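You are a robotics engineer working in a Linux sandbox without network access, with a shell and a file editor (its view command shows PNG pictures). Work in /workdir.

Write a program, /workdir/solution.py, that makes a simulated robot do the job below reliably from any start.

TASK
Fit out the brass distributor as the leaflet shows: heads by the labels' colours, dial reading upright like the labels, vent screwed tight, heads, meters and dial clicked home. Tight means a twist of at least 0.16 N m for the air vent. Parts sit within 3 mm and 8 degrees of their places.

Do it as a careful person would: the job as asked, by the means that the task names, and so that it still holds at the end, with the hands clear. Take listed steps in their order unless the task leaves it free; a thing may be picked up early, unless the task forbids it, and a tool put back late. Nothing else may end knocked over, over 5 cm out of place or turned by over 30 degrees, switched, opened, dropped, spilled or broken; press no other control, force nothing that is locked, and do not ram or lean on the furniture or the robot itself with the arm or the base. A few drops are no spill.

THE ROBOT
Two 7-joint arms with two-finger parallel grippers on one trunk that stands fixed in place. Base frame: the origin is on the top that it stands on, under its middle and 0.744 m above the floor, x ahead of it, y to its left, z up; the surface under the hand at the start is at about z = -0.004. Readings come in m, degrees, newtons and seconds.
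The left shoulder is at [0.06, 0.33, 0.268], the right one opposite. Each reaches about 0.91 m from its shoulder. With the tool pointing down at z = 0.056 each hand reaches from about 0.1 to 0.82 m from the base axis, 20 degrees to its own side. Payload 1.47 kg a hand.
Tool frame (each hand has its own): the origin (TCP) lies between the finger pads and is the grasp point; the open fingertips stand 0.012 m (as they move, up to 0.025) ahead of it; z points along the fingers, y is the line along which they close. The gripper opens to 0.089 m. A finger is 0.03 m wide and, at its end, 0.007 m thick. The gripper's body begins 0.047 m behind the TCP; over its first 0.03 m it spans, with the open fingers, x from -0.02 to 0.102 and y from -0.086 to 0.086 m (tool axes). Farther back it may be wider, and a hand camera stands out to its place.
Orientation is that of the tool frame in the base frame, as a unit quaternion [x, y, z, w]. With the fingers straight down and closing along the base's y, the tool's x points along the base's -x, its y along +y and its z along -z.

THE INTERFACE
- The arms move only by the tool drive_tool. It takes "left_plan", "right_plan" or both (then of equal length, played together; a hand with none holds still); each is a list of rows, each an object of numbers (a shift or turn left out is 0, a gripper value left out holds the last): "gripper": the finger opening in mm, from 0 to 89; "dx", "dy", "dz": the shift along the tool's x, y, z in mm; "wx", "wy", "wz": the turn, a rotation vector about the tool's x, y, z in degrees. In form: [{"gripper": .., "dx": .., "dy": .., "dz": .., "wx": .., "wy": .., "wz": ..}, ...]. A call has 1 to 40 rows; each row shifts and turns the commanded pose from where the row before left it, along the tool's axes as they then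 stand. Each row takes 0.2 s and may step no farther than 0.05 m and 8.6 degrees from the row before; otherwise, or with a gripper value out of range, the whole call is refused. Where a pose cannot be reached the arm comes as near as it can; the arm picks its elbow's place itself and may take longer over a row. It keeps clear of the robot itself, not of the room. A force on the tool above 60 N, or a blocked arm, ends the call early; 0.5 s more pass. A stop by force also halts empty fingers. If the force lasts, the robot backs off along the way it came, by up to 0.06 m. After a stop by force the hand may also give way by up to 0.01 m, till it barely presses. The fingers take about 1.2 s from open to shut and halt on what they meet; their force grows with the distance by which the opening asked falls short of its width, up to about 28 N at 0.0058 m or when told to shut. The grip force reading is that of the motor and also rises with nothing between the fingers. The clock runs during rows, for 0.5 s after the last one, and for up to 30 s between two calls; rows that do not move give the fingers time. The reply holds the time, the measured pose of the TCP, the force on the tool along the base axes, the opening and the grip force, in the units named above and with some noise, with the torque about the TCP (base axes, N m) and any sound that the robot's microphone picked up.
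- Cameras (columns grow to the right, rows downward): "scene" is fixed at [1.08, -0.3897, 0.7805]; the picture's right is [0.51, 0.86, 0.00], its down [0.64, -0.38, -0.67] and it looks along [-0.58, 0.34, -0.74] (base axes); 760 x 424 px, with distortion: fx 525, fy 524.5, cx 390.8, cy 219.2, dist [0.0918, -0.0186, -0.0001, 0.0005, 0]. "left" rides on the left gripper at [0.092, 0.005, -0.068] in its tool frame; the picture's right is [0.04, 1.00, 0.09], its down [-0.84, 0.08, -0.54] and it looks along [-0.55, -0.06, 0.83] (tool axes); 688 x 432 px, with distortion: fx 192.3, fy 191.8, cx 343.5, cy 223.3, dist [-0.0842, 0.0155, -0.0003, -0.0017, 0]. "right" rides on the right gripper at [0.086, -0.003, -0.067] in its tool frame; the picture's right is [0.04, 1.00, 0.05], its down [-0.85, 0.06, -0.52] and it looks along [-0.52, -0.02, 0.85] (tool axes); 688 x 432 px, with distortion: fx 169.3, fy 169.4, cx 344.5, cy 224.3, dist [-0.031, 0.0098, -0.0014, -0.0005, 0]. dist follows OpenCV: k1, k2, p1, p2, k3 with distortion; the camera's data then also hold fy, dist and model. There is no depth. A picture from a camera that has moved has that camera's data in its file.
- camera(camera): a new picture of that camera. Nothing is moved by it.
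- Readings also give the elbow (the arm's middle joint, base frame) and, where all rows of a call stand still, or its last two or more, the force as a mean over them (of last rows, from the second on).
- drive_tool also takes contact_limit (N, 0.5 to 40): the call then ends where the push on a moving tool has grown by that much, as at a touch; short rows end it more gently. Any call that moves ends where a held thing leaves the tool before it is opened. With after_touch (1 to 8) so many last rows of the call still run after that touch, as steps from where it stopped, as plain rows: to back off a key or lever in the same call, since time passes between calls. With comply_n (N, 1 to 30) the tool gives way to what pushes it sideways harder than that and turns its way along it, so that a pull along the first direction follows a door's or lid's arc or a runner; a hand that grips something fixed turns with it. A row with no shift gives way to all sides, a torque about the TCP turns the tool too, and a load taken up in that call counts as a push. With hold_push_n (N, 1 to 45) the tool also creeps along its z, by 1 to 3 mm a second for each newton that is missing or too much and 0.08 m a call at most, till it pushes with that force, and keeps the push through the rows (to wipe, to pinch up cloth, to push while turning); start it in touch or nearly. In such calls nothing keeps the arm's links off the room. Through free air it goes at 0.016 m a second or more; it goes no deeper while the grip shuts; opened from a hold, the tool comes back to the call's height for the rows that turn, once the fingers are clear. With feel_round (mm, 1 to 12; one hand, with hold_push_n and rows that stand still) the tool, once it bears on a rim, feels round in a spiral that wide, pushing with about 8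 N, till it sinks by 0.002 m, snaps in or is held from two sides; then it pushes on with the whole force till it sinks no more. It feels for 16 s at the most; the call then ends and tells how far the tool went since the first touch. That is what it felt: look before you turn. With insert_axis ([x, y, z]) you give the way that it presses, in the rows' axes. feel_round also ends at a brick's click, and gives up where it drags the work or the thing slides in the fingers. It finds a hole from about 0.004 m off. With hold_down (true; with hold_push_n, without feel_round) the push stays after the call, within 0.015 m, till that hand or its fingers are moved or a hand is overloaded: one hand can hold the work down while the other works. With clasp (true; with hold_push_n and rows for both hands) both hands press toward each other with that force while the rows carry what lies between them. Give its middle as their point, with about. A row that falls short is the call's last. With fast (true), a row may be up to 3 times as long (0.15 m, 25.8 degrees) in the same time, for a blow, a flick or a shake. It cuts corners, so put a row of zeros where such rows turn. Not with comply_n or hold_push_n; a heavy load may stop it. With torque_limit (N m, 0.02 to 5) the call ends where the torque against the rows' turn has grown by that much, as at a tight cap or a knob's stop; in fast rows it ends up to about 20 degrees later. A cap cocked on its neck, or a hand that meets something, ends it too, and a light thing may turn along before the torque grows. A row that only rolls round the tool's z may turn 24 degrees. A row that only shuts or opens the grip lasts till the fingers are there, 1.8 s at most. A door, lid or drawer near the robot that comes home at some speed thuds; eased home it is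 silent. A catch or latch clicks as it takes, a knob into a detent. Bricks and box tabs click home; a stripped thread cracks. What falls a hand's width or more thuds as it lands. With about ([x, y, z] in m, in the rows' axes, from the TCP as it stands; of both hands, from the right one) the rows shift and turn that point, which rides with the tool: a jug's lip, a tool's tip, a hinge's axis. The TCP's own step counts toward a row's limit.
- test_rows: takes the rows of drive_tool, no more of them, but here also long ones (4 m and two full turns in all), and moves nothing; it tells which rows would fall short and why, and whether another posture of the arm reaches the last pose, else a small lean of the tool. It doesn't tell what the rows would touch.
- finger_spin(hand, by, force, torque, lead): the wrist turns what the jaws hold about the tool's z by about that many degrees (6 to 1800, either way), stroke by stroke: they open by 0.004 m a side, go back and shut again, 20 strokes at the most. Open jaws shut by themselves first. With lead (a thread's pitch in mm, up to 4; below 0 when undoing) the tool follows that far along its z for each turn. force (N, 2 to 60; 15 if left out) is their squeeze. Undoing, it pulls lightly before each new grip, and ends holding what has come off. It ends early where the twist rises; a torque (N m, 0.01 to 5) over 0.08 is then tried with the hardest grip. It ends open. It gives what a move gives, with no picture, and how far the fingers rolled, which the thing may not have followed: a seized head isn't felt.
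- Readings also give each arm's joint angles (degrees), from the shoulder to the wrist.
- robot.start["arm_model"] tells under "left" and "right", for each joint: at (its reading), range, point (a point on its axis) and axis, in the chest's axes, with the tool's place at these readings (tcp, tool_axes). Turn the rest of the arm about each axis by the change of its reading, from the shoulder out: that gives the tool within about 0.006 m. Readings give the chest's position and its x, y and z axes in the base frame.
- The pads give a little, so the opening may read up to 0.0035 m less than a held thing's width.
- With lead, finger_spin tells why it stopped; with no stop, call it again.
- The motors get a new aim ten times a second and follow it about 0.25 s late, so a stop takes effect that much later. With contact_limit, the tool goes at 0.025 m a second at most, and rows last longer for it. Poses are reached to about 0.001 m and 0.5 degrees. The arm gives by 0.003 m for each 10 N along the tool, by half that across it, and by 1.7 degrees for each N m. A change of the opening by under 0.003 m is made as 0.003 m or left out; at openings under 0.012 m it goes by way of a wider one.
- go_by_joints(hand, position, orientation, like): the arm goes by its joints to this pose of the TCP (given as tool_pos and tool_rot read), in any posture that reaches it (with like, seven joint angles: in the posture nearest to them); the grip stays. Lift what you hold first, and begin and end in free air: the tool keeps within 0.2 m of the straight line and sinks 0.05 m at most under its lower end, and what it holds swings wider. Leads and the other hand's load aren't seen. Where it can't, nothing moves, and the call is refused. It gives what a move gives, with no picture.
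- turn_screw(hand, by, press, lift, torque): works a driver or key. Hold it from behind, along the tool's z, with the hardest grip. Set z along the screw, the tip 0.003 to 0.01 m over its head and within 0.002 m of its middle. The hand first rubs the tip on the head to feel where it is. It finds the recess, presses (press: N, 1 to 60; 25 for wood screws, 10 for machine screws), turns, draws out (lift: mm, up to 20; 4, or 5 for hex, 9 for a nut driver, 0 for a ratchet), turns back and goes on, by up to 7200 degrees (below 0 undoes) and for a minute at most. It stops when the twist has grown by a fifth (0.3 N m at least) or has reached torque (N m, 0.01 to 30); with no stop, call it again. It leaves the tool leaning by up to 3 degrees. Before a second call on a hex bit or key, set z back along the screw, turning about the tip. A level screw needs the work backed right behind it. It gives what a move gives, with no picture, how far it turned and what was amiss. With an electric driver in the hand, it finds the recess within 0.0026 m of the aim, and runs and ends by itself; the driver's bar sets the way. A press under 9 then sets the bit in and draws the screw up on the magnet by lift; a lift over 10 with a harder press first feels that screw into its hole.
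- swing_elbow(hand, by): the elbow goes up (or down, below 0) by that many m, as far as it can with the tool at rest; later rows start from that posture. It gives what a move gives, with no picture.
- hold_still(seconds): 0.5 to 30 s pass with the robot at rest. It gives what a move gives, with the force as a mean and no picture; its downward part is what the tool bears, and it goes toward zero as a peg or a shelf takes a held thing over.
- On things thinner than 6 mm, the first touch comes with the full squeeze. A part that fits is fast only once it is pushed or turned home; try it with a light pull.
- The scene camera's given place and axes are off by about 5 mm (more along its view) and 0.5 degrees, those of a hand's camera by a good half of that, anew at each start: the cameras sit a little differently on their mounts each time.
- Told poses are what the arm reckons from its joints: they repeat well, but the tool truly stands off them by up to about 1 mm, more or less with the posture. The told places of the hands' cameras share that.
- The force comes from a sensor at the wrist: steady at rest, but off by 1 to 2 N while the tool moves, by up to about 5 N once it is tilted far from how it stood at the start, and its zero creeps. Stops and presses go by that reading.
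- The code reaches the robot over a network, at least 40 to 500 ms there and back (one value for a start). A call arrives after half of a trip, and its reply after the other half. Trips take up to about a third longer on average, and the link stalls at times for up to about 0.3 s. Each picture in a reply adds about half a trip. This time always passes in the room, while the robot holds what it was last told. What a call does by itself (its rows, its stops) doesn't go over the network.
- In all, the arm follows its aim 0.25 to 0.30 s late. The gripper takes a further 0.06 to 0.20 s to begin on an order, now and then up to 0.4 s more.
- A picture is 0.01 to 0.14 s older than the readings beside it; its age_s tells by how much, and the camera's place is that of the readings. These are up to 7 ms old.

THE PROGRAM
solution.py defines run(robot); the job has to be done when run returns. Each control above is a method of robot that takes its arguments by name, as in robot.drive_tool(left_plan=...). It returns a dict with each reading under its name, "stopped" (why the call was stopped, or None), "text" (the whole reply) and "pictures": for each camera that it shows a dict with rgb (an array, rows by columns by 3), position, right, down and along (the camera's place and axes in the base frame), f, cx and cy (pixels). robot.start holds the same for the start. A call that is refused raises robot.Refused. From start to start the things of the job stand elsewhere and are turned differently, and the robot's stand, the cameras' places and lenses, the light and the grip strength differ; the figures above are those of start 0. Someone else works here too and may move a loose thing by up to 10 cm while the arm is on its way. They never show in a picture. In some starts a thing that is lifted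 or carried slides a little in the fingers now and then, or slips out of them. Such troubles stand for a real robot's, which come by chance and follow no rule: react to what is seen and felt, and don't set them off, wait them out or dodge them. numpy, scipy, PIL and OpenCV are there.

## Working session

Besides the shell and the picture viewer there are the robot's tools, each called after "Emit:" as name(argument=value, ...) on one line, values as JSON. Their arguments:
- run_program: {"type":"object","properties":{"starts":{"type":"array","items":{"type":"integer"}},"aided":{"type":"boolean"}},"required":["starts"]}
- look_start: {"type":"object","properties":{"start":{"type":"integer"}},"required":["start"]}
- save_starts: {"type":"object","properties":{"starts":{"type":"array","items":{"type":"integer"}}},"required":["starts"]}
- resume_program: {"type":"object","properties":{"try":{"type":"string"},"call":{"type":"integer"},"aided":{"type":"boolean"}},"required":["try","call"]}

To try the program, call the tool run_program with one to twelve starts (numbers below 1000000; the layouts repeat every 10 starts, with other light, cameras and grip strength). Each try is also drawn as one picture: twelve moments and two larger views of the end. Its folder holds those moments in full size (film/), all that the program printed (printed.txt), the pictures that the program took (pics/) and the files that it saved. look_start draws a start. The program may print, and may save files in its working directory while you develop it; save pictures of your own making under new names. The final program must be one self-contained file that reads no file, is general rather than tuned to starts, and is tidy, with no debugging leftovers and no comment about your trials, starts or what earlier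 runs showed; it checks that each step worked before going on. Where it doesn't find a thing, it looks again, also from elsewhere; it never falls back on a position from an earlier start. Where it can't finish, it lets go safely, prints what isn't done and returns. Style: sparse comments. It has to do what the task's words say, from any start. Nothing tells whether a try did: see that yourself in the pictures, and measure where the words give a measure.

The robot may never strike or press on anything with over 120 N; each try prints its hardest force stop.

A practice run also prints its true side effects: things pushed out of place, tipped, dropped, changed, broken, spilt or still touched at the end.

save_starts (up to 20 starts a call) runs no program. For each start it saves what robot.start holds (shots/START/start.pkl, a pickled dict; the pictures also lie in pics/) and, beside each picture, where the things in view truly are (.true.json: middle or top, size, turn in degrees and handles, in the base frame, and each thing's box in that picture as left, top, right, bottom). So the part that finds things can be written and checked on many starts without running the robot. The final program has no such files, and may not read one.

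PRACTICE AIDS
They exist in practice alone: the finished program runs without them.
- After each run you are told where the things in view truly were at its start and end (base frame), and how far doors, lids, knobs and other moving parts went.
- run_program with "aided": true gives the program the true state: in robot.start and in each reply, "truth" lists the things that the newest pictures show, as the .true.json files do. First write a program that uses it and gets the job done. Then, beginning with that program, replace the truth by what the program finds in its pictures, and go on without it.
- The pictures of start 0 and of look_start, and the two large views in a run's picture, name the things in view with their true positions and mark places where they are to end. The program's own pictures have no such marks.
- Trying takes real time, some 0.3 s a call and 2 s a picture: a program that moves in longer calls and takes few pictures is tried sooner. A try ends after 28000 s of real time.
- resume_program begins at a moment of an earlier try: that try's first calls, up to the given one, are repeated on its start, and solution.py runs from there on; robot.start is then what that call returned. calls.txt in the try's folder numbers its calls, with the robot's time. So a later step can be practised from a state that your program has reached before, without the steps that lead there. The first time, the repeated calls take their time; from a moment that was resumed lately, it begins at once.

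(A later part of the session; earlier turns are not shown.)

```bash
cd /workdir && cat src/j_hand.py src/k_job.py
```

```text
# ---------------------------------------------------------------- handling the parts

class Hand(Arm):
    GIVE = np.array([0.15, 0.15, 0.4]) * MM
    TWIST = 0.24

    def __init__(self, *arguments):
        super().__init__(*arguments)
        self.hold, self.zero = None, np.zeros(3)

    push = property(lambda self: self.force - self.zero)
    carried = property(lambda self: self.held.at(self.p + self.R @ self.held.p, self.R @ self.held.R))
    clicked = property(lambda self: "snap" in self.heard or "click" in self.heard)

    def tare(self):
        self.zero, self.heard = self.force, ""

    def touch(self, by, step, limit=3.0):
        """Shifts the tool, at most by so much, till something is felt, and tells whether it was."""
        return bool(self.shift(by, step=step, contact_limit=limit)["stopped"])

    def land(self, p, beyond):
        """Goes down to a touch that is expected with the tool at p, slowly at the end."""
        self.tare()
        return self.touch(p + UP * 0.005 - self.p, 0.004) or self.touch(p - UP * beyond - self.p, 0.0012)

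    def bear(self, force):
        """One step toward pushing straight down with this force."""
        step = (self.push - UP * force) * self.GIVE
        self.shift(step.clip(-0.004, 0.004), rest=2)

    def ease(self):
        for _ in range(8):
            if self.push[2] < 3.5 and norm(self.push[:2]) < 4:
                break
            self.bear(1.5)

    def press(self, lowest, most):
        """Pushes down ever harder till it clicks, but not below this height or beyond this force."""
        for _ in range(24):
            if self.clicked or self.push[2] >= most or self.p[2] < lowest:
                break
            self.bear(self.push[2] + 9)
        self.ease()
        return self.clicked

    def rise(self, by=HOVER):
        if self.shift(UP * by, step=0.012)["stopped"]:
            raise Trouble("the hand was stopped on its way up")

    def open_wide(self, *poses):
        """Opens the fingers as far as there is room here and at these poses, to give the camera a free view."""
        ps, Rs = (np.array(column) for column in zip((self.p, self.R), *poses))
        gap = next((gap for gap in (80, 65, 50) if self.room.gripper_room(ps, Rs, gap).min() > 0.005), None)
        if gap and abs(gap - self.gap) > 3:
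            self.grip(gap)
        return gap

    def point_at(self, point):
        """Brings the shut fingers over this point, and returns where the tool stands when they touch it."""
        Rs = np.array([facing(yaw) for yaw in range(0, 360, 30)])
        p = point + UP * finger_reach(0) * MM
        q, costs = pose_costs(self, np.tile(p + UP * 0.003, (len(Rs), 1)), Rs, 0, None)
        if not np.isfinite(costs.min()):
            raise Trouble("the fingertips can't be brought there")
        self.grip(0)
        self.travel(q[(costs + 0.2 * self.effort(q)).argmin()])
        return p

    def feel_height(self, point):
        """By how much the surface at this point lies higher than thought."""
        p = self.point_at(point)
        touched = self.land(p, 0.006)
        error = self.p[2] - p[2]
        self.rise(0.06)
        if not touched or abs(error) > 0.005:
            raise Trouble("the distributor is not felt where it was seen")
        return error

    def approach(self, part, hold):
        """Goes above the hold, looks again, and returns where the tool has to go."""
        if not self.open_wide((hold.p + UP * HOVER, hold.R)):
            self.grip(hold.opening)
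        self.reach(hold.q, hold.p + UP * HOVER, hold.R)
        view, others, before = self.look(), self.room.solids(part), copy.copy(part)
        if self.room.seen(part.middle[None], view, part)[0]:
            twin = copy.copy(part)
            twin.fit([view], others, leeway(1.5, 0.1, 0.1, 3))
            if twin.score < 0.45 * part.score or norm(twin.middle - part.middle) > 0.004:
                raise Trouble(f"the {part.kind.name} is no longer where it was")
            part.fit([*part.views[:3], view], others, leeway(1, 0.1, 0, 0))
        return hold.p + part.middle - before.middle

    def close_on(self, part, hold):
        p = self.approach(part, hold)
        self.grip(hold.opening)
        self.align(p + UP * HOVER, hold.R)
        self.land(p, 0)
        if self.p[2] < p[2] + 0.003:
            self.grip(0)
            if abs(self.gap + 0.7 - hold.width) < 2.8:
                self.room.parts.remove(part)
                self.hold, self.held = hold, part.at(np.zeros(3), hold.R.T @ part.R)
                self.held.p = (part.middle - self.p) @ self.R * (1, 0, 1) - self.held.middle
                return
            self.grip(max(hold.opening, self.gap + 4))
        self.rise()
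        raise Trouble(f"the fingers did not get hold of the {part.kind.name}")

    def pick(self, part, hold):
        self.close_on(part, hold)
        self.look()
        self.rise(HOVER + 0.01)
        self.check_grip()

    def holding(self):
        return self.gap > 0.6 * min(self.hold.width, 14)

    def check_grip(self):
        if not self.holding():
            raise Trouble(f"the {self.held.kind.name} has slipped out of the fingers")

    def let_go(self):
        self.ease()
        part = self.carried
        self.grip(release_gap(part, self.hold))
        self.held, part.views = None, []
        self.room.parts.append(part)
        self.rise(0.06)
        return part

    def set_down(self, place):
        self.reach(place.q, place.p + UP * HOVER, place.R)
        self.look()
        self.check_grip()
        touched = self.land(place.p, 0.01)
        self.check_grip()
        if not touched:
            raise Trouble("the board is not felt under the part")
        return self.let_go()

    def put_by(self):
        """Frees the hand after a step that went wrong."""
        self.rest(3)
        part = self.carried
        if not self.holding():
            part.p[2], part.R, part.views = self.room.ground(part.p[None])[0], np.eye(3), []
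            self.held = None
            self.room.parts.append(part)
            self.rise()
            return
        self.rise(0.03)
        part, hold = self.carried, self.hold._replace(p=self.p, R=self.R)
        places = [resting_place(self, part, hold, tilt, *free_spots(self.room, part)) for tilt in part.kind.rests[:2]]
        self.set_down(next((place for place in places if np.isfinite(place.cost)), Place(*self.hold[:4])))

    def bring(self, place, seat):
        """Carries the held part to its seat and lowers it till it touches."""
        kind = self.held.kind
        self.reach(place.q, place.p + UP * (kind.depth + (34 if kind in HEADS.values() else 22)) * MM, place.R)
        view = self.look()
        self.check_grip()
        if not self.room.track_distributor([view], self.carried):
            raise Trouble("the distributor is no longer where it was")
        distributor, part = self.room.distributor, self.carried
        R = swing(part.axis, distributor.R[:, 2]) @ self.R
        if kind is DIAL:
            read_dial(part, [view], ())
            self.held.R = self.R.T @ part.R
            R = distributor.R @ self.held.R.T
        rim = distributor.world(seat) - R @ self.held.p
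        self.align(rim + UP * (self.p - rim)[2], R)
        self.land(rim, (kind.depth + 6) * MM)

    def caught(self):
        """Whether the held part is stopped on two opposite sides, as it is in a hole or on a stud."""
        start, ends = self.p, []
        for side in (1, -1):
            if not self.touch(start + side * 0.0035 * self.R[:, 1] - self.p, 0.0006, 2.5):
                self.shift(start - self.p, step=0.002)
                return False
            ends.append(self.p)
        self.shift((ends[0] - ends[1]) / 2)
        return True

    def home_height(self, seat):
        """The height of the tool with the held part home in this seat."""
        return (self.room.distributor.world(seat - UP * self.held.kind.depth) - self.R @ self.held.p)[2]

    def engage(self, seat):
        """Works the held part into or over its seat, feeling for it if need be."""
        kind, home = self.held.kind, self.home_height(seat)

        def deep():
            self.check_grip()
            return self.clicked or self.p[2] < home + 0.45 * kind.depth * MM

        for attempt in range(4):
            if attempt:
                self.rest(3, hold_push_n=6.0, feel_round=3.0 + attempt)
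                self.ease()
            if deep():
                return
            self.touch(UP * (home - 0.004 - self.p[2]), 0.0012, 6.0)
            if deep() or self.caught():
                return
        raise Trouble(f"the {kind.name} does not go into its seat")

    def screw_tight(self):
        for _ in range(3):
            reply = self.call("finger_spin", hand=self.name, by=1000, force=20, torque=self.TWIST, lead=1.5)
            if reply["stopped"]:
                return "torque" in reply["stopped"]
        return False

    def secure(self, seat):
        """Screws or pushes the held part home, and tells whether that was felt or heard."""
        if self.held.kind is VENT:
            return self.screw_tight()
        if self.held.kind is INSERT:
            self.press(self.home_height(seat) - 0.002, 5)
            return True
        return self.press(self.home_height(seat) - 0.003, 35)

    def press_on(self, part):
        """Pushes a part home with shut fingers, and tells whether it clicked."""
        p = self.point_at(part.world(UP * part.shape.length))
        clicked = self.land(p, 0.008) and self.press(self.p[2] - 0.012, 50)
        self.rise()
        return clicked
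# ---------------------------------------------------------------- the job

class Step:
    """One seat to fill. fast: the part in it has clicked or come tight; detours: how often a part was laid elsewhere first."""

    def __init__(self, kind, seat):
        self.kind, self.seat, self.fast, self.detours = kind, np.array(seat), False, 0


class Job:
    TRIES = 9

    def __init__(self, robot):
        self.robot, self.room = robot, Room()
        readings = dict(robot.start)
        self.hands = [Hand(robot, name, self.room, readings) for name in HANDS]

    def use(self, hand):
        for other in self.hands:
            if other is not hand:
                other.park()
        return hand

    def glance(self, views):
        """Finds distributor, board and leaflet roughly, wherever they are."""
        room = self.room
        room.distributor, _ = find_distributor(views, 1.02, 0.004)
        room.board, _ = find_board(views, room.distributor)
        room.leaflet, _ = find_leaflet(views, room.table)

    def tour(self, hand, targets, distance, variety, without=()):
        views = []
        self.use(hand).open_wide()
        for target in targets:
            views.append(hand.look_from(hand.viewpoints(target[None], distance, views, without, variety)))
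        return views

    def look_everywhere(self):
        """Wide pictures of the board and close ones of the distributor, by both hands."""
        board, wide, close = self.room.board, [], []
        for hand in self.hands[::-1]:
            half = hand.side * np.sign(board.R[1, 0])
            wide += self.tour(hand, board.world([(290 * half, -60, 10), (340 * half, 50, 10), (250 * half, 0, 10)]), 0.27, 1.5)
            close += self.tour(hand, self.room.distributor.world([(0, 0, 50)] * 3), 0.21, 4)
        return wide, close

    def survey(self):
        room = self.room
        views = [View(name, picture, np.zeros(6)) for name, picture in self.robot.start["pictures"].items()]
        for view, hand in itertools.product(views, self.hands):
            for points, _ in gripper_pieces(round(hand.gap))[:-2]:
                view.cover(points @ hand.R.T + hand.p)
        self.glance(views)
        for hand in sorted(self.hands, key=lambda hand: -hand.side * hand.p[1]):
            hand.park()
        wide, close = self.look_everywhere()
        calibrate(room.distributor, room.board, close, wide)
        error = self.hands[0].feel_height(room.distributor.world((64, BACK, BAR_TOP)))
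        for body in (room.distributor, room.board):
            body.p[2] += error
        adjust([room.distributor, room.board], [leeway(5, 0.01, 0.3, 2), leeway(5, 2, 0, 2)], close + wide,
               [(2.5, 0.4), (1.5, 0.4), (1, 0.4)])
        self.find_parts(wide + close, KINDS)
        return read_labels(room, close)

    def find_parts(self, views, kinds):
        room = self.room
        spots = room.board.world(grid(np.arange(-520, 520, 3), np.arange(-270, 270, 3)))
        for kind in kinds:
            count = (3 if kind in (METER, INSERT) else 1) - sum(part.kind is kind for part in room.parts)
            if count > 0:
                room.parts += [part for part in search(kind, room, views, spots, room.parts, count)[:count] if part.score > LIKELY]

    def inspect(self, hand, wanted):
        """Takes a close look at a part, brings it and its neighbours up to date, and returns it as it is now."""
        room = self.room
        views = self.tour(hand, [wanted.middle] * 2, 0.17, 0, [wanted])
        refine(room.board, views, leeway(1, 0.02, 0, 0.1), (2, 1), room.solids(room.board), room.board.local(wanted.p))
        now = None
        for part in room.loose():
            near = [view for view in best_views(room, views, part.middle, 2, part) if view.pixel_size(part.middle) < 0.002]
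            twin, others = copy.copy(part), [other for other in room.parts if other is not part]
            twin.settle_in(room, views, others)
            if part is wanted or len(near) == 2 and (twin.score < 0.6 * part.score or norm(twin.middle - part.middle) > 0.002):
                for reach in (0.015, 0.13):
                    spots = part.middle + grid(*[np.arange(-reach, reach, 0.003)] * 2)
                    twin = max([twin, *search(part.kind, room, views, spots, others, 1)], key=lambda found: found.score)
                    if twin.score > max(LIKELY, 0.65 * part.score):
                        break
                room.parts.remove(part)
                if twin.score > LIKELY:
                    room.parts.append(twin)
                    now = twin if part is wanted else now
        if now is None or norm(now.middle - wanted.middle) > 0.03:
            raise Trouble(f"the {wanted.kind.name} is no longer where it was")
        if now.kind is DIAL and now.upright and not read_dial(now, views, room.solids(now)):
            raise Trouble("the dial's face can't be read")
        return now

    def plan(self, part, step, hands):
        """The next move that brings the part toward its seat: its cost, the hand, the move, and the tilt that it ends at."""
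        options = [(np.inf, min(hands, key=lambda hand: norm(hand.chain.shoulder - part.p)), None, 0)]
        stages = [(0, None)] * bool(part.upright) + [(6, 0), (10 + 3 * step.detours, part.kind.rests[1])]
        for (later, tilt), hand in itertools.product(stages, hands):
            if later + 1.5 < min(option[0] for option in options):
                move = move_to_seat(hand, part, step.seat) if tilt is None else move_to_rest(hand, part, tilt)
                options.append((later + move.cost, hand, move, tilt))
        return min(options, key=lambda option: option[0])

    def choose(self, step):
        """The part to go on with, and the hand for it."""
        room = self.room
        if not room.loose(step.kind):
            self.find_parts(sum(self.look_everywhere(), []), KINDS)
        parts = room.loose(step.kind)
        if not parts:
            raise Trouble(f"no {step.kind.name} is to be seen")
        parts = [part for part in parts if not part.views or room.sunk(part, step.seat) is not None] or parts
        plans = [self.plan(part, step, self.hands) for part in parts]
        k = np.argmin([plan[0] for plan in plans])
        return parts[k], plans[k][1]

    def confirm(self, part, step, views):
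        """Counts the part as fitted if it was made fast and the pictures show it in its place."""
        room = self.room
        if not step.fast or not room.track_distributor(views):
            return False
        home = part.at(room.distributor.world(step.seat - UP * part.kind.depth), room.distributor.R)
        seen = copy.copy(home)
        shake(seen, views, leeway(0, 3, 0, 0), (1,), room.solids(part), tries=60)
        seen.fit(views, room.solids(part), leeway(0.3, 1, 0.3, 0))
        if seen.score < 0.2 or norm(seen.p - home.p) > 0.0027:
            return False
        if part.kind is DIAL and not (read_dial(seen, views, ()) and angle_between(seen.R[:, 0], home.R[:, 0]) < 6):
            return False
        part.p, part.R, part.fitted = home.p, home.R, True
        return True

    def advance(self, step):
        """Makes one move toward filling the seat, and tells whether it is filled."""
        part, hand = self.choose(step)
        part = self.inspect(hand, part)
        on_seat = self.room.sunk(part, step.seat) is not None
        if on_seat and self.confirm(part, step, part.views):
            return True
        cost, hand, move, tilt = self.plan(part, step, [hand])
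        if not np.isfinite(cost):
            raise Trouble(f"the fingers can't get at the {part.kind.name}")
        if on_seat and tilt is None:
            hand.close_on(part, move.hold)
        else:
            hand.pick(part, move.hold)
            if tilt is not None:
                hand.set_down(move.place)
                step.detours += tilt > 0
                return False
            hand.bring(move.place, step.seat)
        hand.engage(step.seat)
        step.fast = hand.secure(step.seat)
        part = hand.let_go()
        if not step.fast and part.kind is not VENT:
            step.fast = hand.press_on(part)
        hand.open_wide()
        return self.confirm(part, step, [hand.look()])

    def fit_out(self, step):
        for _ in range(self.TRIES):
            try:
                for hand in self.hands:
                    if hand.held:
                        hand.put_by()
                if self.advance(step):
                    return True
            except Trouble as trouble:
                print(f"{step.kind.name}: {trouble}")
        return False


def read_labels(room, views):
    """The colour of each column's label."""
    votes = np.zeros((3, 3))
    for view, (column, x) in itertools.product(views, enumerate(COLUMNS)):
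        points = room.distributor.world(grid(x + np.linspace(-19, 19, 9), np.linspace(-71, -57, 5), (PLATE_TOP + 0.5,)))
        points = points[room.seen(points, view)]
        for k, colour in enumerate(COLOURS):
            votes[column, k] += view.tally(view.paints(), PAINTS.index(colour), points[None])[0][0]
    order = max(itertools.permutations(range(3)), key=lambda order: votes[range(3), order].sum())
    return [COLOURS[k] for k in order]


def run(robot):
    job = Job(robot)
    colours = job.survey()
    steps = [(VENT, VENT_SEAT), *[(METER, seat) for seat in METER_SEATS], *[(INSERT, seat) for seat in VALVE_SEATS],
             *[(HEADS[colour], seat) for colour, seat in zip(colours, VALVE_SEATS)], (DIAL, DIAL_SEAT)]
    for kind, seat in steps:
        if not job.fit_out(Step(kind, seat)):
            print("not done", kind.name)
            break
    for hand in job.hands:
        hand.park()
```

```bash
cd /workdir && cat src/a_basics.py src/b_shapes.py src/c_things.py src/d_gripper.py
```

```text
"""Fits out the brass distributor: vent, flow meters, valve inserts, valve heads, dial."""
import collections
import copy
import functools
import itertools

import cv2
import numpy as np
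from scipy.spatial.transform import Rotation

MM = 0.001
EX, EY, UP = np.eye(3)
HANDS = ("left", "right")
COLOURS = ("red", "green", "blue")


def norm(v):
    return np.sqrt(np.einsum("...i,...i->...", v, v))


def unit(v):
    v = np.asarray(v, float)
    return v / (norm(v)[..., None] + 1e-12)


def rotation(vector):
    return Rotation.from_rotvec(vector).as_matrix()


def rotvec(matrix):
    return Rotation.from_matrix(matrix).as_rotvec()


def turn(axis, degrees):
    return rotation(unit(axis) * np.radians(degrees))


def angle_between(a, b):
    return np.degrees(np.arctan2(norm(np.cross(a, b)), np.dot(a, b)))


def swing(a, b):
    """The smallest rotation that takes direction a to direction b."""
    axis = np.cross(a, b)
    if norm(axis) < 1e-8:
        axis = np.cross(a, EX if abs(a[0]) < 0.9 else EY)
    return turn(axis, angle_between(a, b))


def heading(v):
    return np.degrees(np.arctan2(v[1], v[0]))


def wrap(degrees):
    return (degrees + 180) % 360 - 180


def ramp(x, zero, one):
    return np.clip((x - zero) / (one - zero), 0, 1)


def grid(xs, ys, zs=(0.0,)):
    return np.stack(np.meshgrid(xs, ys, zs, indexing="ij"), -1).reshape(-1, 3).astype(float)
# ---------------------------------------------------------------- shapes (in mm)

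class Box:
    def __init__(self, x, y, z, spacing=8):
        low, high = np.array([x, y, z], float).T
        self.middle, self.half = (low + high) / 2, (high - low) / 2
        points, tangents = [], []
        for k in range(3):
            count = int(2 * self.half[k] / spacing)
            spans = [(high[j],) if self.half[j] < 2 else (low[j], high[j]) for j in range(3)]
            spans[k] = np.linspace(low[k], high[k], count + 2)[1:-1]
            points.append(grid(*spans))
            tangents.append(np.tile(np.eye(3)[k], (len(points[-1]), 1)))
        self.points, self.tangents = np.vstack(points), np.vstack(tangents)

    def distance(self, x, far):
        d = np.abs(x - self.middle) - self.half
        return np.minimum(norm(np.maximum(d, 0)) + np.minimum(d.max(-1), 0), far)

    def edges(self, eye):
        return self.points, self.tangents, np.ones(len(self.points), bool)


class Lathe:
    """A turned shape. Profile rows: height, radius, whether a line shows there, paint up to the next row."""

    def __init__(self, profile, at=(0, 0), spacing=2.5):
        self.z, self.r, self.lined = np.array([row[:3] for row in profile], float).T
        self.offset = np.array([*at, 0.0])
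        self.length, self.radius = self.z.max(), self.r.max()
        self.middle = self.offset + UP * (self.z[0] + self.length) / 2
        self.half = np.array([self.radius, self.radius, (self.length - self.z[0]) / 2])
        dz, dr = np.diff(self.z), np.diff(self.r)
        size = np.hypot(dz, dr)
        self.nr, self.nz = dz / size, -dr / size
        rings = [(i, a) for i in range(1, len(self.z) - 1)
                 for a in np.linspace(0, 2 * np.pi, max(8, round(6.3 * self.r[i] / spacing)), endpoint=False)]
        self.ring = np.array([i for i, _ in rings])
        self.ring_out = np.array([(np.cos(a), np.sin(a), 0) for _, a in rings])
        sides = [(i, t) for i in range(len(dz)) if dz[i] > 2
                 for t in np.linspace(0, 1, 2 * max(1, round(size[i] / spacing)) + 1)[1::2]]
        self.side = np.array([i for i, _ in sides])
        along = np.array([t for _, t in sides])
        self.side_z = self.z[self.side] + along * dz[self.side]
        self.side_r = self.r[self.side] + along * dr[self.side]
        self.drums = [(self.z[i], self.z[i + 1], (self.r[i] + self.r[i + 1]) / 2) for i in np.flatnonzero(dz > 0)]
        self.dabs = [(row[3], self.z[i] + t * dz[i], self.r[i] + t * dr[i], self.nr[i], self.nz[i])
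                     for i, row in enumerate(profile[:-1]) if row[3]
                     for t in np.linspace(0, 1, 2 * max(1, round(size[i] / 6)) + 1)[1::2]]

    def radius_at(self, z):
        return np.interp(z, self.z[1:-1], self.r[1:-1])

    def distance(self, x, far):
        x = x - self.offset
        r, z = np.hypot(x[..., 0], x[..., 1]), x[..., 2]
        best = far
        for low, high, radius in self.drums:
            a, b = r - radius, np.maximum(low - z, z - high)
            inside = np.maximum(a, np.maximum(self.z[0] - z, z - self.length))
            best = np.minimum(best, np.where((a < 0) & (b <= 0), inside, np.hypot(np.maximum(a, 0), np.maximum(b, 0))))
        return best

    def edges(self, eye):
        eye = eye - self.offset
        i, out = self.ring, self.ring_out
        ring = out * self.r[i, None] + UP * self.z[i, None]
        ray = eye - ring
        outward = np.sum(ray * out, 1)
        below, above = (self.nr[k] * outward + self.nz[k] * ray[:, 2] > 0 for k in (i - 1, i))
        points, tangents = [ring], [out[:, [1, 0, 2]] * (-1, 1, 0)]
        shown = [(below != above) | (below & (self.lined[i] > 0))]
        nr, nz = self.nr[self.side], self.nz[self.side]
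        cosine = (self.side_r - nz / nr * (eye[2] - self.side_z)) / (np.hypot(*eye[:2]) + 1e-9)
        for sign in (-1, 1):
            a = np.arctan2(eye[1], eye[0]) + sign * np.arccos(np.clip(cosine, -1, 1))
            out = np.stack([np.cos(a), np.sin(a), 0 * a], 1)
            points.append(out * self.side_r[:, None] + UP * self.side_z[:, None])
            tangents.append(UP * nr[:, None] - out * nz[:, None])
            shown.append(np.abs(cosine) < 0.9)
        return np.vstack(points) + self.offset, np.vstack(tangents), np.concatenate(shown)


class Union:
    def __init__(self, *members):
        self.members = members
        low, high = np.min([m.middle - m.half for m in members], 0), np.max([m.middle + m.half for m in members], 0)
        self.middle, self.half = (low + high) / 2, (high - low) / 2

    def distance(self, x, far):
        return functools.reduce(np.minimum, (near_distance(m, x, far) for m in self.members))

    def relief(self):
        cells = grid(*(np.arange(-half - 2, half + 3) + middle for middle, half in zip(self.middle[:2], self.half[:2])))
        heights = np.full(len(cells), -100, np.float32)
        for member in self.members:
            top = member.middle[2] + member.half[2]
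            under = near_distance(member, cells + (top - 0.1) * UP, 1) < 0
            heights[under] = np.maximum(heights[under], top)
        return cells[0, :2], heights.reshape(len(np.unique(cells[:, 0])), -1).T.copy()

    def height(self, x):
        corner, heights = self.relief
        return sample(heights, x[..., :2] - corner, cv2.INTER_NEAREST)

    def edges(self, eye):
        return [np.concatenate(column) for column in zip(*(m.edges(eye) for m in self.members))]


def near_distance(shape, x, far):
    """The signed distance of points from a shape, worked out only up to far."""
    result = np.full(len(x), float(far))
    near = np.flatnonzero(np.abs(x[:, 0] - shape.middle[0]) < shape.half[0] + far)
    for k in (2, 1):
        near = near[np.abs(x[near, k] - shape.middle[k]) < shape.half[k] + far]
    if len(near):
        result[near] = shape.distance(x[near], far)
    return result


def tube(at, low, high, outer, inner):
    bore = [(high, inner, 1, None)] if inner else []
    return Lathe([(low, 0, 0, None), (low, outer, 1, None), (high, outer, 1, None), *bore, (high, 0, 0)], at, 3.5)


class Body:
    """A shape at a place: position and axes in the base frame, and its size against the nominal one."""

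    def __init__(self, shape, p, R, size=1.0):
        self.shape, self.p, self.R, self.size = shape, np.array(p, float), R, size

    def local(self, points):
        return (points - self.p) @ self.R / (self.size * MM)

    def world(self, points):
        return np.asarray(points, float) * (self.size * MM) @ self.R.T + self.p

    def nudge(self, motion, pivot):
        spin = rotation(motion[3:])
        self.p, self.R = pivot + motion[:3] + spin @ (self.p - pivot), spin @ self.R

    def at(self, p, R):
        twin = copy.copy(self)
        twin.p, twin.R = np.array(p, float), R
        return twin

    def distance(self, points, far=0.1):
        scale = self.size * MM
        return near_distance(self.shape, self.local(points.reshape(-1, 3)), far / scale).reshape(points.shape[:-1]) * scale

    def hides(self, points, eye):
        steps = np.array([1.5, 3, 5, 8, 12, 17, 23, 30, 40, 52, 66, 85, 110]) * MM
        probes = points[:, None] + unit(eye - points)[:, None] * steps[:, None]
        return self.distance(probes, 0).min(1) < -0.3 * MM

    def outline(self, eye, others=(), shows=None):
        points, tangents, keep = self.shape.edges(self.local(eye))
        points, tangents = self.world(points), tangents @ self.R.T
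        if shows:
            keep = keep & shows(points)
        keep = np.flatnonzero(keep)
        for body in (self, *others):
            keep = keep[~body.hides(points[keep], eye)]
        return points[keep], tangents[keep]
# ---------------------------------------------------------------- the things of the job (in mm)

class Kind:
    """A sort of part.

    grips: stretches of its axis to hold it by, the best first; depth: how far it goes into or over its seat;
    rests: the tilts at which it stays on a flat top; badge: a paint that gives it away, and where on its axis.
    """

    def __init__(self, name, profile, grips, seats, depth, rests, badge):
        self.name, self.shape, self.grips = name, Lathe(profile), grips
        self.seats, self.depth, self.rests, self.badge = seats, depth, rests, badge


COLUMNS, LAST_COLUMN, FRONT, BACK = (-93.7, -32.6, 28.5), 93.8, -31.3, 48.5
PLATE_TOP, BAR_TOP = 6.3, 42.8
VALVE_SEATS = [(x, FRONT, 61.3) for x in COLUMNS]
METER_SEATS = [(x, BACK, 57) for x in COLUMNS]
DIAL_SEAT, VENT_SEAT = (LAST_COLUMN, FRONT, 63.5), (LAST_COLUMN, BACK, 51)

VENT = Kind("air vent", [
    (0, 0, 0, None), (0, 5.6, 1, "brass"), (0, 11, 1, "brass"), (8.7, 11, 0, "brass"), (12.8, 15, 1, "brass"),
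    (41, 15, 1, "brass"), (44.2, 12, 0, "brass"), (44.2, 3.5, 1, "black"), (51, 3.5, 0, "black"), (51, 0, 0)],
    grips=[(13, 41)], seats=[VENT_SEAT], depth=7.7, rests=(0, 90), badge=("brass", 26))
METER = Kind("flow meter", [
    (0, 0, 0, "black"), (0, 6, 0, "black"), (12.9, 6, 1, "orange"), (12.9, 10.35, 0, "orange"),
    (24, 10.35, 0, "orange"), (24, 7, 1, "white"), (54, 7, 0, "white"), (57, 4.7, 0, "white"), (57, 0, 0)],
    grips=[(25, 54), (13, 23.9), (0.5, 12)], seats=METER_SEATS, depth=11.5, rests=(0, 96), badge=("orange", 18.5))
INSERT = Kind("valve insert", [
    (0, 0, 0, "steel"), (0, 7.1, 1, "steel"), (5, 7.1, 1, None), (6.6, 7.1, 1, "steel"), (18, 7.1, 0, None),
    (18, 9.85, 1, "steel"), (30, 9.85, 1, "steel"), (30, 2.2, 0, None), (36, 2.2, 0, None), (36, 0, 0)],
    grips=[(18.1, 29.9), (0.5, 17)], seats=VALVE_SEATS, depth=17.8, rests=(0, 82), badge=("busy", 18))
HEADS = {colour: Kind(colour + " valve head", [
    (0, 0, 0, None), (0, 12.8, 1, "white"), (0, 17.9, 0, "white"), (9.3, 17.9, 1, colour),
    (42.6, 17.9, 0, colour), (46, 15, 0, colour), (46, 0, 0)],
    grips=[(1, 42.5)], seats=VALVE_SEATS, depth=18.2, rests=(0, 90, 180), badge=(colour, 26)) for colour in COLOURS}
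DIAL = Kind("temperature dial", [
    (0, 0, 0, None), (0, 4, 0, None), (20, 4, 0, None), (20, 19.5, 1, "steel"), (32, 19.5, 1, "white"), (32, 0, 0)],
    grips=[(20.1, 31.9)], seats=[DIAL_SEAT], depth=18.5, rests=(0, 52, 90, 180), badge=("busy", 26))
KINDS = (*HEADS.values(), METER, VENT, DIAL, INSERT)

DISTRIBUTOR = Union(
    Box((-136, 136), (-76, 76), (3, PLATE_TOP)),
    *[Box((-120.3, 120.3), (y - 18.1, y + 18.1), (17.7, BAR_TOP)) for y in (FRONT, BACK)],
    *[Box((-137, -120), (y - 10, y + 10), (20, 41), spacing=99) for y in (FRONT, BACK)],
    *[Box((x - 22.3, x + 22.3), (-73.6, -54.8), (PLATE_TOP, PLATE_TOP)) for x in COLUMNS],
    *[tube(seat[:2], BAR_TOP, seat[2], 12.4, 7.85) for seat in VALVE_SEATS],
    *[tube(seat[:2], BAR_TOP, seat[2], 11, 7) for seat in METER_SEATS],
    tube(DIAL_SEAT[:2], BAR_TOP, DIAL_SEAT[2], 9, 4.8),
    tube(VENT_SEAT[:2], BAR_TOP, VENT_SEAT[2], 4.4, 0))

BOARD_HALF, BOARD_THICK = np.array([365.0, 120.0]), 8.5
HOLDERS = [*[((-311 + 61.5 * i, -51.7), 11, 12.6, 8.2) for i in range(3)],
           *[((-311 + 61.5 * i, 51), 13, 11.5, 7.5) for i in range(3)],
           ((290, 56), 20.5, 9.6, 5.3)]
BOARD = Union(Box((-365, 365), (-120, 120), (-BOARD_THICK, 0), spacing=14),
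              *[tube(at, 0, height, outer, inner) for at, height, outer, inner in HOLDERS])

LEAFLET = Box((-210, 210), (0, 297), (-1, 0), spacing=14)
LEAFLET_STAND = Box((-212, 212), (-6, 300), (-60, 2))
LEAFLET_LEAN = turn(EX, 60)
# ---------------------------------------------------------------- the robot's own shape

def finger_reach(gap):
    """How far the fingertips stand ahead of the TCP at this opening, both in mm."""
    return np.sqrt(55 ** 2 - (gap / 2 - 9) ** 2) - 30


def prism(x_range, corners, spacing):
    """Points on the sides of a polygon in the tool's y and z, drawn out along its x."""
    corners = np.array(corners, float)
    rim = np.vstack([np.linspace(a, b, int(norm(b - a) / spacing) + 1, endpoint=False)
                     for a, b in zip(corners, np.roll(corners, -1, 0))])
    xs = np.linspace(*x_range, int(np.ptp(x_range) / spacing) + 2)
    return np.vstack([np.column_stack([np.full(len(rim), x), rim]) for x in xs]) * MM


@functools.lru_cache(None)
def gripper_pieces(gap):
    """Convex pieces in the tool frame, each with the distance that it is to keep from things."""
    y, tip, wide = gap / 2, finger_reach(gap), 49 + 0.43 * gap
    finger = [
        (prism((-15.5, 15.5), [(y, tip), (y + 7, tip), (y + 7, tip - 39), (y, tip - 39)], 6.5), 0),
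        (prism((-9, 9), [(y + 12, tip - 10), (y + 13, tip - 36)], 9.5), 0),
        (prism((-14, 14), [(y + 3, tip - 46), (y + 18, tip - 42), (y + 20, tip - 56), (16, -66)], 16), 1),
        (prism((-8, 8), [(y + 18, tip - 42), (y + 33, tip - 57), (wide, tip - 70), (wide, tip - 92)], 17), 3)]
    pieces = [(points * (1, side, 1), margin) for side in (-1, 1) for points, margin in finger]
    return pieces + [
        (prism((-25, 25), [(-48, -47), (48, -47), (52, -75), (-52, -75)], 18), 6),
        (prism((-57, -28), [(-18, -82), (18, -82), (18, -125), (-18, -125)], 30), 8),
        (prism((73, 115), [(-23, -62), (23, -62), (23, -102), (-23, -102)], 22), 8)]


@functools.lru_cache(None)
def gripper_cloud(gap):
    pieces = gripper_pieces(gap)
    balls = np.array([(0, 20, -95, 42), (0, -20, -95, 42), (0, 0, -130, 52), (0, 0, -170, 52), (58, 0, -115, 32)]) * MM
    points = np.vstack([points for points, _ in pieces] + [balls[:, :3]])
    margins = np.concatenate([np.full(len(points), margin * MM) for points, margin in pieces] + [balls[:, 3]])
    return points, margins
```

```bash
cd /workdir && cat src/f_parts.py src/g_room.py
```

```text
# ---------------------------------------------------------------- the loose parts

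SURE, LIKELY = 0.38, 0.26


class Part(Body):
    def __init__(self, kind, p, axis, size):
        super().__init__(kind.shape, p, swing(UP, axis), size)
        self.kind, self.score, self.views, self.fitted = kind, 0.0, [], False

    axis = property(lambda self: self.R[:, 2])
    upright = property(lambda self: angle_between(self.axis, UP) < 15)
    middle = property(lambda self: self.world(self.shape.middle))

    def painted(self, eye, others=()):
        """Points of the surface that face the eye, and their paints."""
        paints, *columns = (np.repeat(column, 12) for column in zip(*self.shape.dabs))
        z, r, nr, nz = (column[:, None] for column in columns)
        angles = np.arange(len(z)) * (np.pi / 6 + 0.02)
        out = np.column_stack([np.cos(angles), np.sin(angles), 0 * angles])
        points, normals = self.world(out * r + UP * z), (out * nr + UP * nz) @ self.R.T
        rays = unit(eye - points)
        facing_eye = np.sum(normals * rays, 1)
        mirrors_ground = (paints == "steel") & (2 * facing_eye * normals[:, 2] - rays[:, 2] < 0.1)
        keep = np.flatnonzero((facing_eye > 0.45) & ~mirrors_ground)
        for body in (self, *others):
            keep = keep[~body.hides(points[keep], eye)]
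        return points[keep], paints[keep]

    def agreement(self, views, ps, Rs, slack, others=(), most=200):
        """How well edges and colours bear out each of many poses near the part's own."""
        total, seen = 0, 1e-9
        for view in views:
            points, paints = self.painted(view.eye, others)
            for paint in np.unique(paints):
                dabs = points[paints == paint]
                weight = np.sqrt(len(dabs)) / view.pixel_size(self.p)
                dabs = dabs[::4 * len(dabs) // most + 1]
                found, count = view.tally(view.paints(), PAINTS.index(paint), carried(self, dabs, ps, Rs))
                total, seen = total + weight * found / len(dabs), seen + weight * (0.85 * count / len(dabs) + 0.15)
        return edge_agreement(self, views, ps, Rs, slack, others, most) * (0.4 + 0.6 * total / seen)

    def rate(self, views, others=()):
        return float(self.agreement(views, self.p[None], self.R[None], 1, others)[0])

    def fit(self, views, others, freedom, reaches=(1.5, 1, 1)):
        refine(self, views, freedom, reaches, others, self.shape.middle)
        self.views, self.score = list(views), self.rate(views, others)

    def settle_in(self, room, views, others):
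        """Fits the part, from a rough pose, to those pictures that show it best."""
        near = best_views(room, views, self.middle, 5, *room.parts)
        if near:
            freedom = leeway(3, 1.5, 5 if abs(self.axis[2]) < 0.99 else 1, 10)
            self.fit(near, [room.board, room.distributor, *others], freedom, (2.5, 2, 1.5, 1, 1))
            self.score *= room.plainness(self.middle[None])[0]

    def overlaps(self, other):
        heights = np.linspace(0.2, 0.8, 4) * self.shape.length
        return (other.distance(self.world(UP * heights[:, None])) < 0.4 * MM * self.shape.radius_at(heights)).any()


def settled(kind, room, spots, yaw, tilt):
    """The poses in which a part comes to rest with its badge over these spots."""
    shape, scale = kind.shape, room.board.size * MM
    heights = np.concatenate([shape.z, np.linspace(0, shape.length, 6)[1:-1]])
    radii = np.concatenate([shape.r, shape.radius_at(heights[len(shape.z):])])
    lying = 0 < tilt < 180
    sides = [(1, 0, 0), (0.6, 0.8, 0), (0.6, -0.8, 0)] if lying else [(0.5, 0, 0), (-0.25, 0.43, 0), (-0.25, -0.43, 0)]
    skin = np.vstack([np.outer(radii, side) + np.outer(heights - kind.badge[1], UP) for side in sides]) * scale
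    leans = np.array([0, -9, 9, -18, 18] if lying else [0])
    Rs = np.array([turn(UP, yaw) @ turn(EY, tilt + lean) for lean in leans])
    points = (skin @ np.swapaxes(Rs, 1, 2))[:, None] + spots[:, None]
    lifts = (room.ground(points) - points[..., 2]).max(2)
    balance = heights[np.argsort((skin[:len(heights)] @ Rs[0].T)[:, 2])[:3]].mean() - kind.badge[1]
    best = (lifts + (Rs[:, 2, 2] * balance * scale + 2e-5 * np.abs(leans))[:, None]).argmin(0)
    badges = spots + UP * lifts[best, np.arange(len(spots)), None]
    return badges - Rs[best, :, 2] * kind.badge[1] * scale, Rs[best]


def best_views(room, views, point, count, *without):
    probes = point + grid((-0.012, 0.012), (-0.012, 0.012))
    views = [view for view in views if room.seen(probes, view, *without).sum() >= 3 and norm(view.eye - point) > 0.085]
    return sorted(views, key=lambda view: view.pixel_size(point))[:count]


def proposals(kind, room, views, spots, tilt, count):
    """Parts at rest over these spots, in the poses that the pictures bear out best."""
    cells, cell_of = np.unique(np.floor(spots[:, :2] / 0.05), axis=0, return_inverse=True)
    poses = []
    for group in (spots[cell_of.ravel() == k] for k in range(len(cells))):
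        near = best_views(room, views, group.mean(0), 4, *room.parts)
        if len(near) < 2:
            continue
        central = norm(group - group.mean(0)).argmin()
        for yaw in range(0, 360, 15) if 0 < tilt < 180 else (0,):
            ps, Rs = settled(kind, room, group, yaw, tilt)
            model = Part(kind, ps[central], UP, room.board.size).at(ps[central], Rs[central])
            scores = model.agreement(near, ps, Rs, 2.5, most=48) * room.plainness(group)
            poses += [(scores[i], ps[i], Rs[i, :, 2]) for i in peaks(scores, ps, 0.01, 2)]
    if not poses:
        return []
    scores, ps, axes = (np.array(column) for column in zip(*poses))
    ends = np.hstack([ps, ps + axes * kind.shape.length * MM])
    return [Part(kind, ps[i], axes[i], room.board.size) for i in peaks(scores, ends, 0.014, count)]


def search(kind, room, views, spots, others, count):
    """The likeliest parts of this kind over these spots, the best first, apart from the other parts."""
    parts = [Part(kind, foot, UP, room.board.size) for foot in room.sockets(kind) if norm((spots - foot)[:, :2]).min() < 0.01]
    spots = spots * (1, 1, 0) + UP * (room.ground(spots) + 0.016)[:, None]
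    for other in others:
        spots = spots[other.distance(spots) > 0.003]
    found, seen = 0, 0
    for view in views:
        weight = (view.pixel_size(spots) < 0.004) / view.pixel_size(spots).clip(0.001)
        paint, shown = view.tally(view.paints(), PAINTS.index(kind.badge[0]), spots[:, None])
        found, seen = found + weight * paint, seen + weight * shown
    spots = spots[found > 0.3 * seen + 30]
    for tilt in kind.rests:
        parts += proposals(kind, room, views, spots, tilt, 4 + 5 * count)
        for part in parts:
            if not part.views:
                part.settle_in(room, views, others)
        chosen = []
        for part in sorted(parts, key=lambda part: -part.score):
            if not any(part.overlaps(other) for other in (*others, *chosen)):
                chosen.append(part)
        if kind.badge[0] == "busy" and sum(part.score > SURE for part in chosen) >= count:
            break
    return chosen


def read_dial(dial, views, others):
    """Turns the model of the dial so that the blue field on its face lies toward its -y, as in the pictures."""
    angles, total = np.radians(np.arange(0, 360, 3)), 0
    around = np.exp(1j * angles)
    for view in views:
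        twin = copy.copy(dial)
        refine(twin, [view], leeway(1.5, 0.1, 0.1, 0), (1.5, 1), others)
        ring = twin.world([np.column_stack([r * around.real, r * around.imag, 0 * angles + dial.shape.length]) for r in (13, 14.5)])
        if view.shows(ring).mean() > 0.97 and angle_between(view.eye - dial.middle, dial.axis) < 62:
            blueness = sample(view.tint((-1, 0, 1)), view.project(ring)).mean(0)
            blueness -= np.median(blueness)
            field = ramp(blueness, 0.35 * blueness.max(), 0.65 * blueness.max())
            if blueness.max() > 0.2 and abs(field @ around) > 0.85 * field.sum():
                total += field @ around / view.pixel_size(dial.p) ** 2
    if total:
        dial.R = dial.R @ turn(UP, np.degrees(np.angle(total)) + 90)
    return bool(total)


# ---------------------------------------------------------------- what is known of the room

class Room:
    def __init__(self):
        self.distributor = self.board = self.leaflet = None
        self.parts = []
        self.posts = [Body(tube((0, 0), 0, 900, 35, 0), (0, 0, 0), np.eye(3))]

    @property
    def table(self):
        return self.board.world((0, 0, -BOARD_THICK))[2]

    def loose(self, *kinds):
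        return [part for part in self.parts if not part.fitted and part.kind in (kinds or KINDS)]

    def move_distributor(self, to):
        for part in self.parts:
            if part.fitted:
                part.p, part.R = to.world(self.distributor.local(part.p)), to.R @ self.distributor.R.T @ part.R
        self.distributor = to

    def track_distributor(self, views, *others):
        """Follows the distributor where it has slid a little, and tells whether the pictures show it there."""
        others, fits = [*self.parts, *others], []
        for spread in (0, 4, 12):
            twin = copy.copy(self.distributor)
            if spread:
                shake(twin, views, leeway(spread, 0, 0, spread / 4), (1 + spread / 3, 2, 1), others)
            fits.append((refine(twin, views, leeway(2, 0.02, 0.01, 0.7), (2, 1.5, 1, 1), others), twin))
        support, twin = max(fits, key=lambda fit: fit[0])
        if support > 0.5:
            self.move_distributor(twin)
        return support > 0.5

    def sunk(self, part, seat):
        """How many mm the part has gone into or over this seat; None where it is not upright on it."""
        offset = self.distributor.local(part.p) - seat
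        return -offset[2] if part.upright and norm(offset[:2]) < 4 and -part.kind.depth - 8 < offset[2] < 2 else None

    def ground(self, points):
        """The height of what a thing would lie on at these places."""
        heights = self.table
        for body in (self.board, self.distributor):
            local = body.local(points)
            heights = np.maximum(heights, points[..., 2] + (body.shape.height(local) - local[..., 2]) * body.size * MM)
        return heights

    def sockets(self, kind):
        """Where the foot of such a part lies when it stands in a holder or on a seat."""
        stem = kind.shape.radius_at(1)
        feet = [self.board.world((*at, max(height - kind.depth, 1))) for at, height, _, bore in HOLDERS if stem < bore]
        return feet + [self.distributor.world(np.subtract(seat, UP * kind.depth)) for seat in kind.seats]

    def plainness(self, points):
        """The weight of what is seen at these places: the labels' lettering can pass for a part."""
        x, y, z = self.distributor.local(points).T
        return np.where((np.abs(x) < 145) & (np.abs(y) < 88) & (z < BAR_TOP), 0.75, 1.0)

    def wood_colour(self, view, otherwise):
        """The colour of the board in this picture, if it shows enough of it."""
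        points = self.board.world(grid(np.linspace(-350, 350, 36), np.linspace(-105, 105, 11)))
        colours = sample(view.rgb, view.project(points[self.seen(points, view, *self.parts)]))
        if len(colours) < 12:
            return otherwise
        return np.median(colours[colours.sum(1) >= np.median(colours.sum(1))], 0)

    def seen(self, points, view, *without):
        eye, local = self.leaflet.local(view.eye), self.leaflet.local(points)
        share = eye[2] / (eye[2] - local[:, 2] + 1e-9)
        crossing = eye + (local - eye) * share[:, None]
        shown = view.shows(points) & ~((0 < share) & (share < 1) & (LEAFLET.distance(crossing, 20) < 10))
        for body in self.solids(self.board, *without):
            shown[shown] = ~body.hides(points[shown], view.eye)
        return shown

    def solids(self, *without):
        return [body for body in (self.distributor, self.board, *self.parts) if body not in without]

    def distance(self, points, *without, far=0.03):
        stand = Body(LEAFLET_STAND, self.leaflet.p, self.leaflet.R)
        result = np.minimum(points[..., 2] - self.table, far)
        for body in (stand, *(post for post in self.posts if post not in without)):
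            result = np.minimum(result, body.distance(points, far + 0.008) - 0.008)
        for body in self.solids(*without):
            result = np.minimum(result, body.distance(points, far))
        return result

    def gripper_room(self, ps, Rs, gap, *without, far=0.02):
        """For each tool pose, how much room the gripper has to spare."""
        points, margins = gripper_cloud(round(gap))
        result = np.full(len(ps), far)
        for group in (margins < 0.02, margins >= 0.02):
            placed = points[group] @ np.swapaxes(Rs, -1, -2) + ps[:, None]
            spare = self.distance(placed, *without, far=far + margins[group].max()) - margins[group]
            result = np.minimum(result, spare.min(1))
        return result

    def part_room(self, part, feet, axes, far=0.02):
        """For each pose of the part, how far it stays from everything else."""
        heights = np.linspace(0, part.shape.length, 7)
        radii = part.shape.radius_at(heights) * part.size * MM
        placed = feet[:, None] + axes[:, None] * (heights * part.size * MM)[:, None]
        return np.minimum((self.distance(placed, part, far=far + radii.max()) - radii).min(1), far)
```

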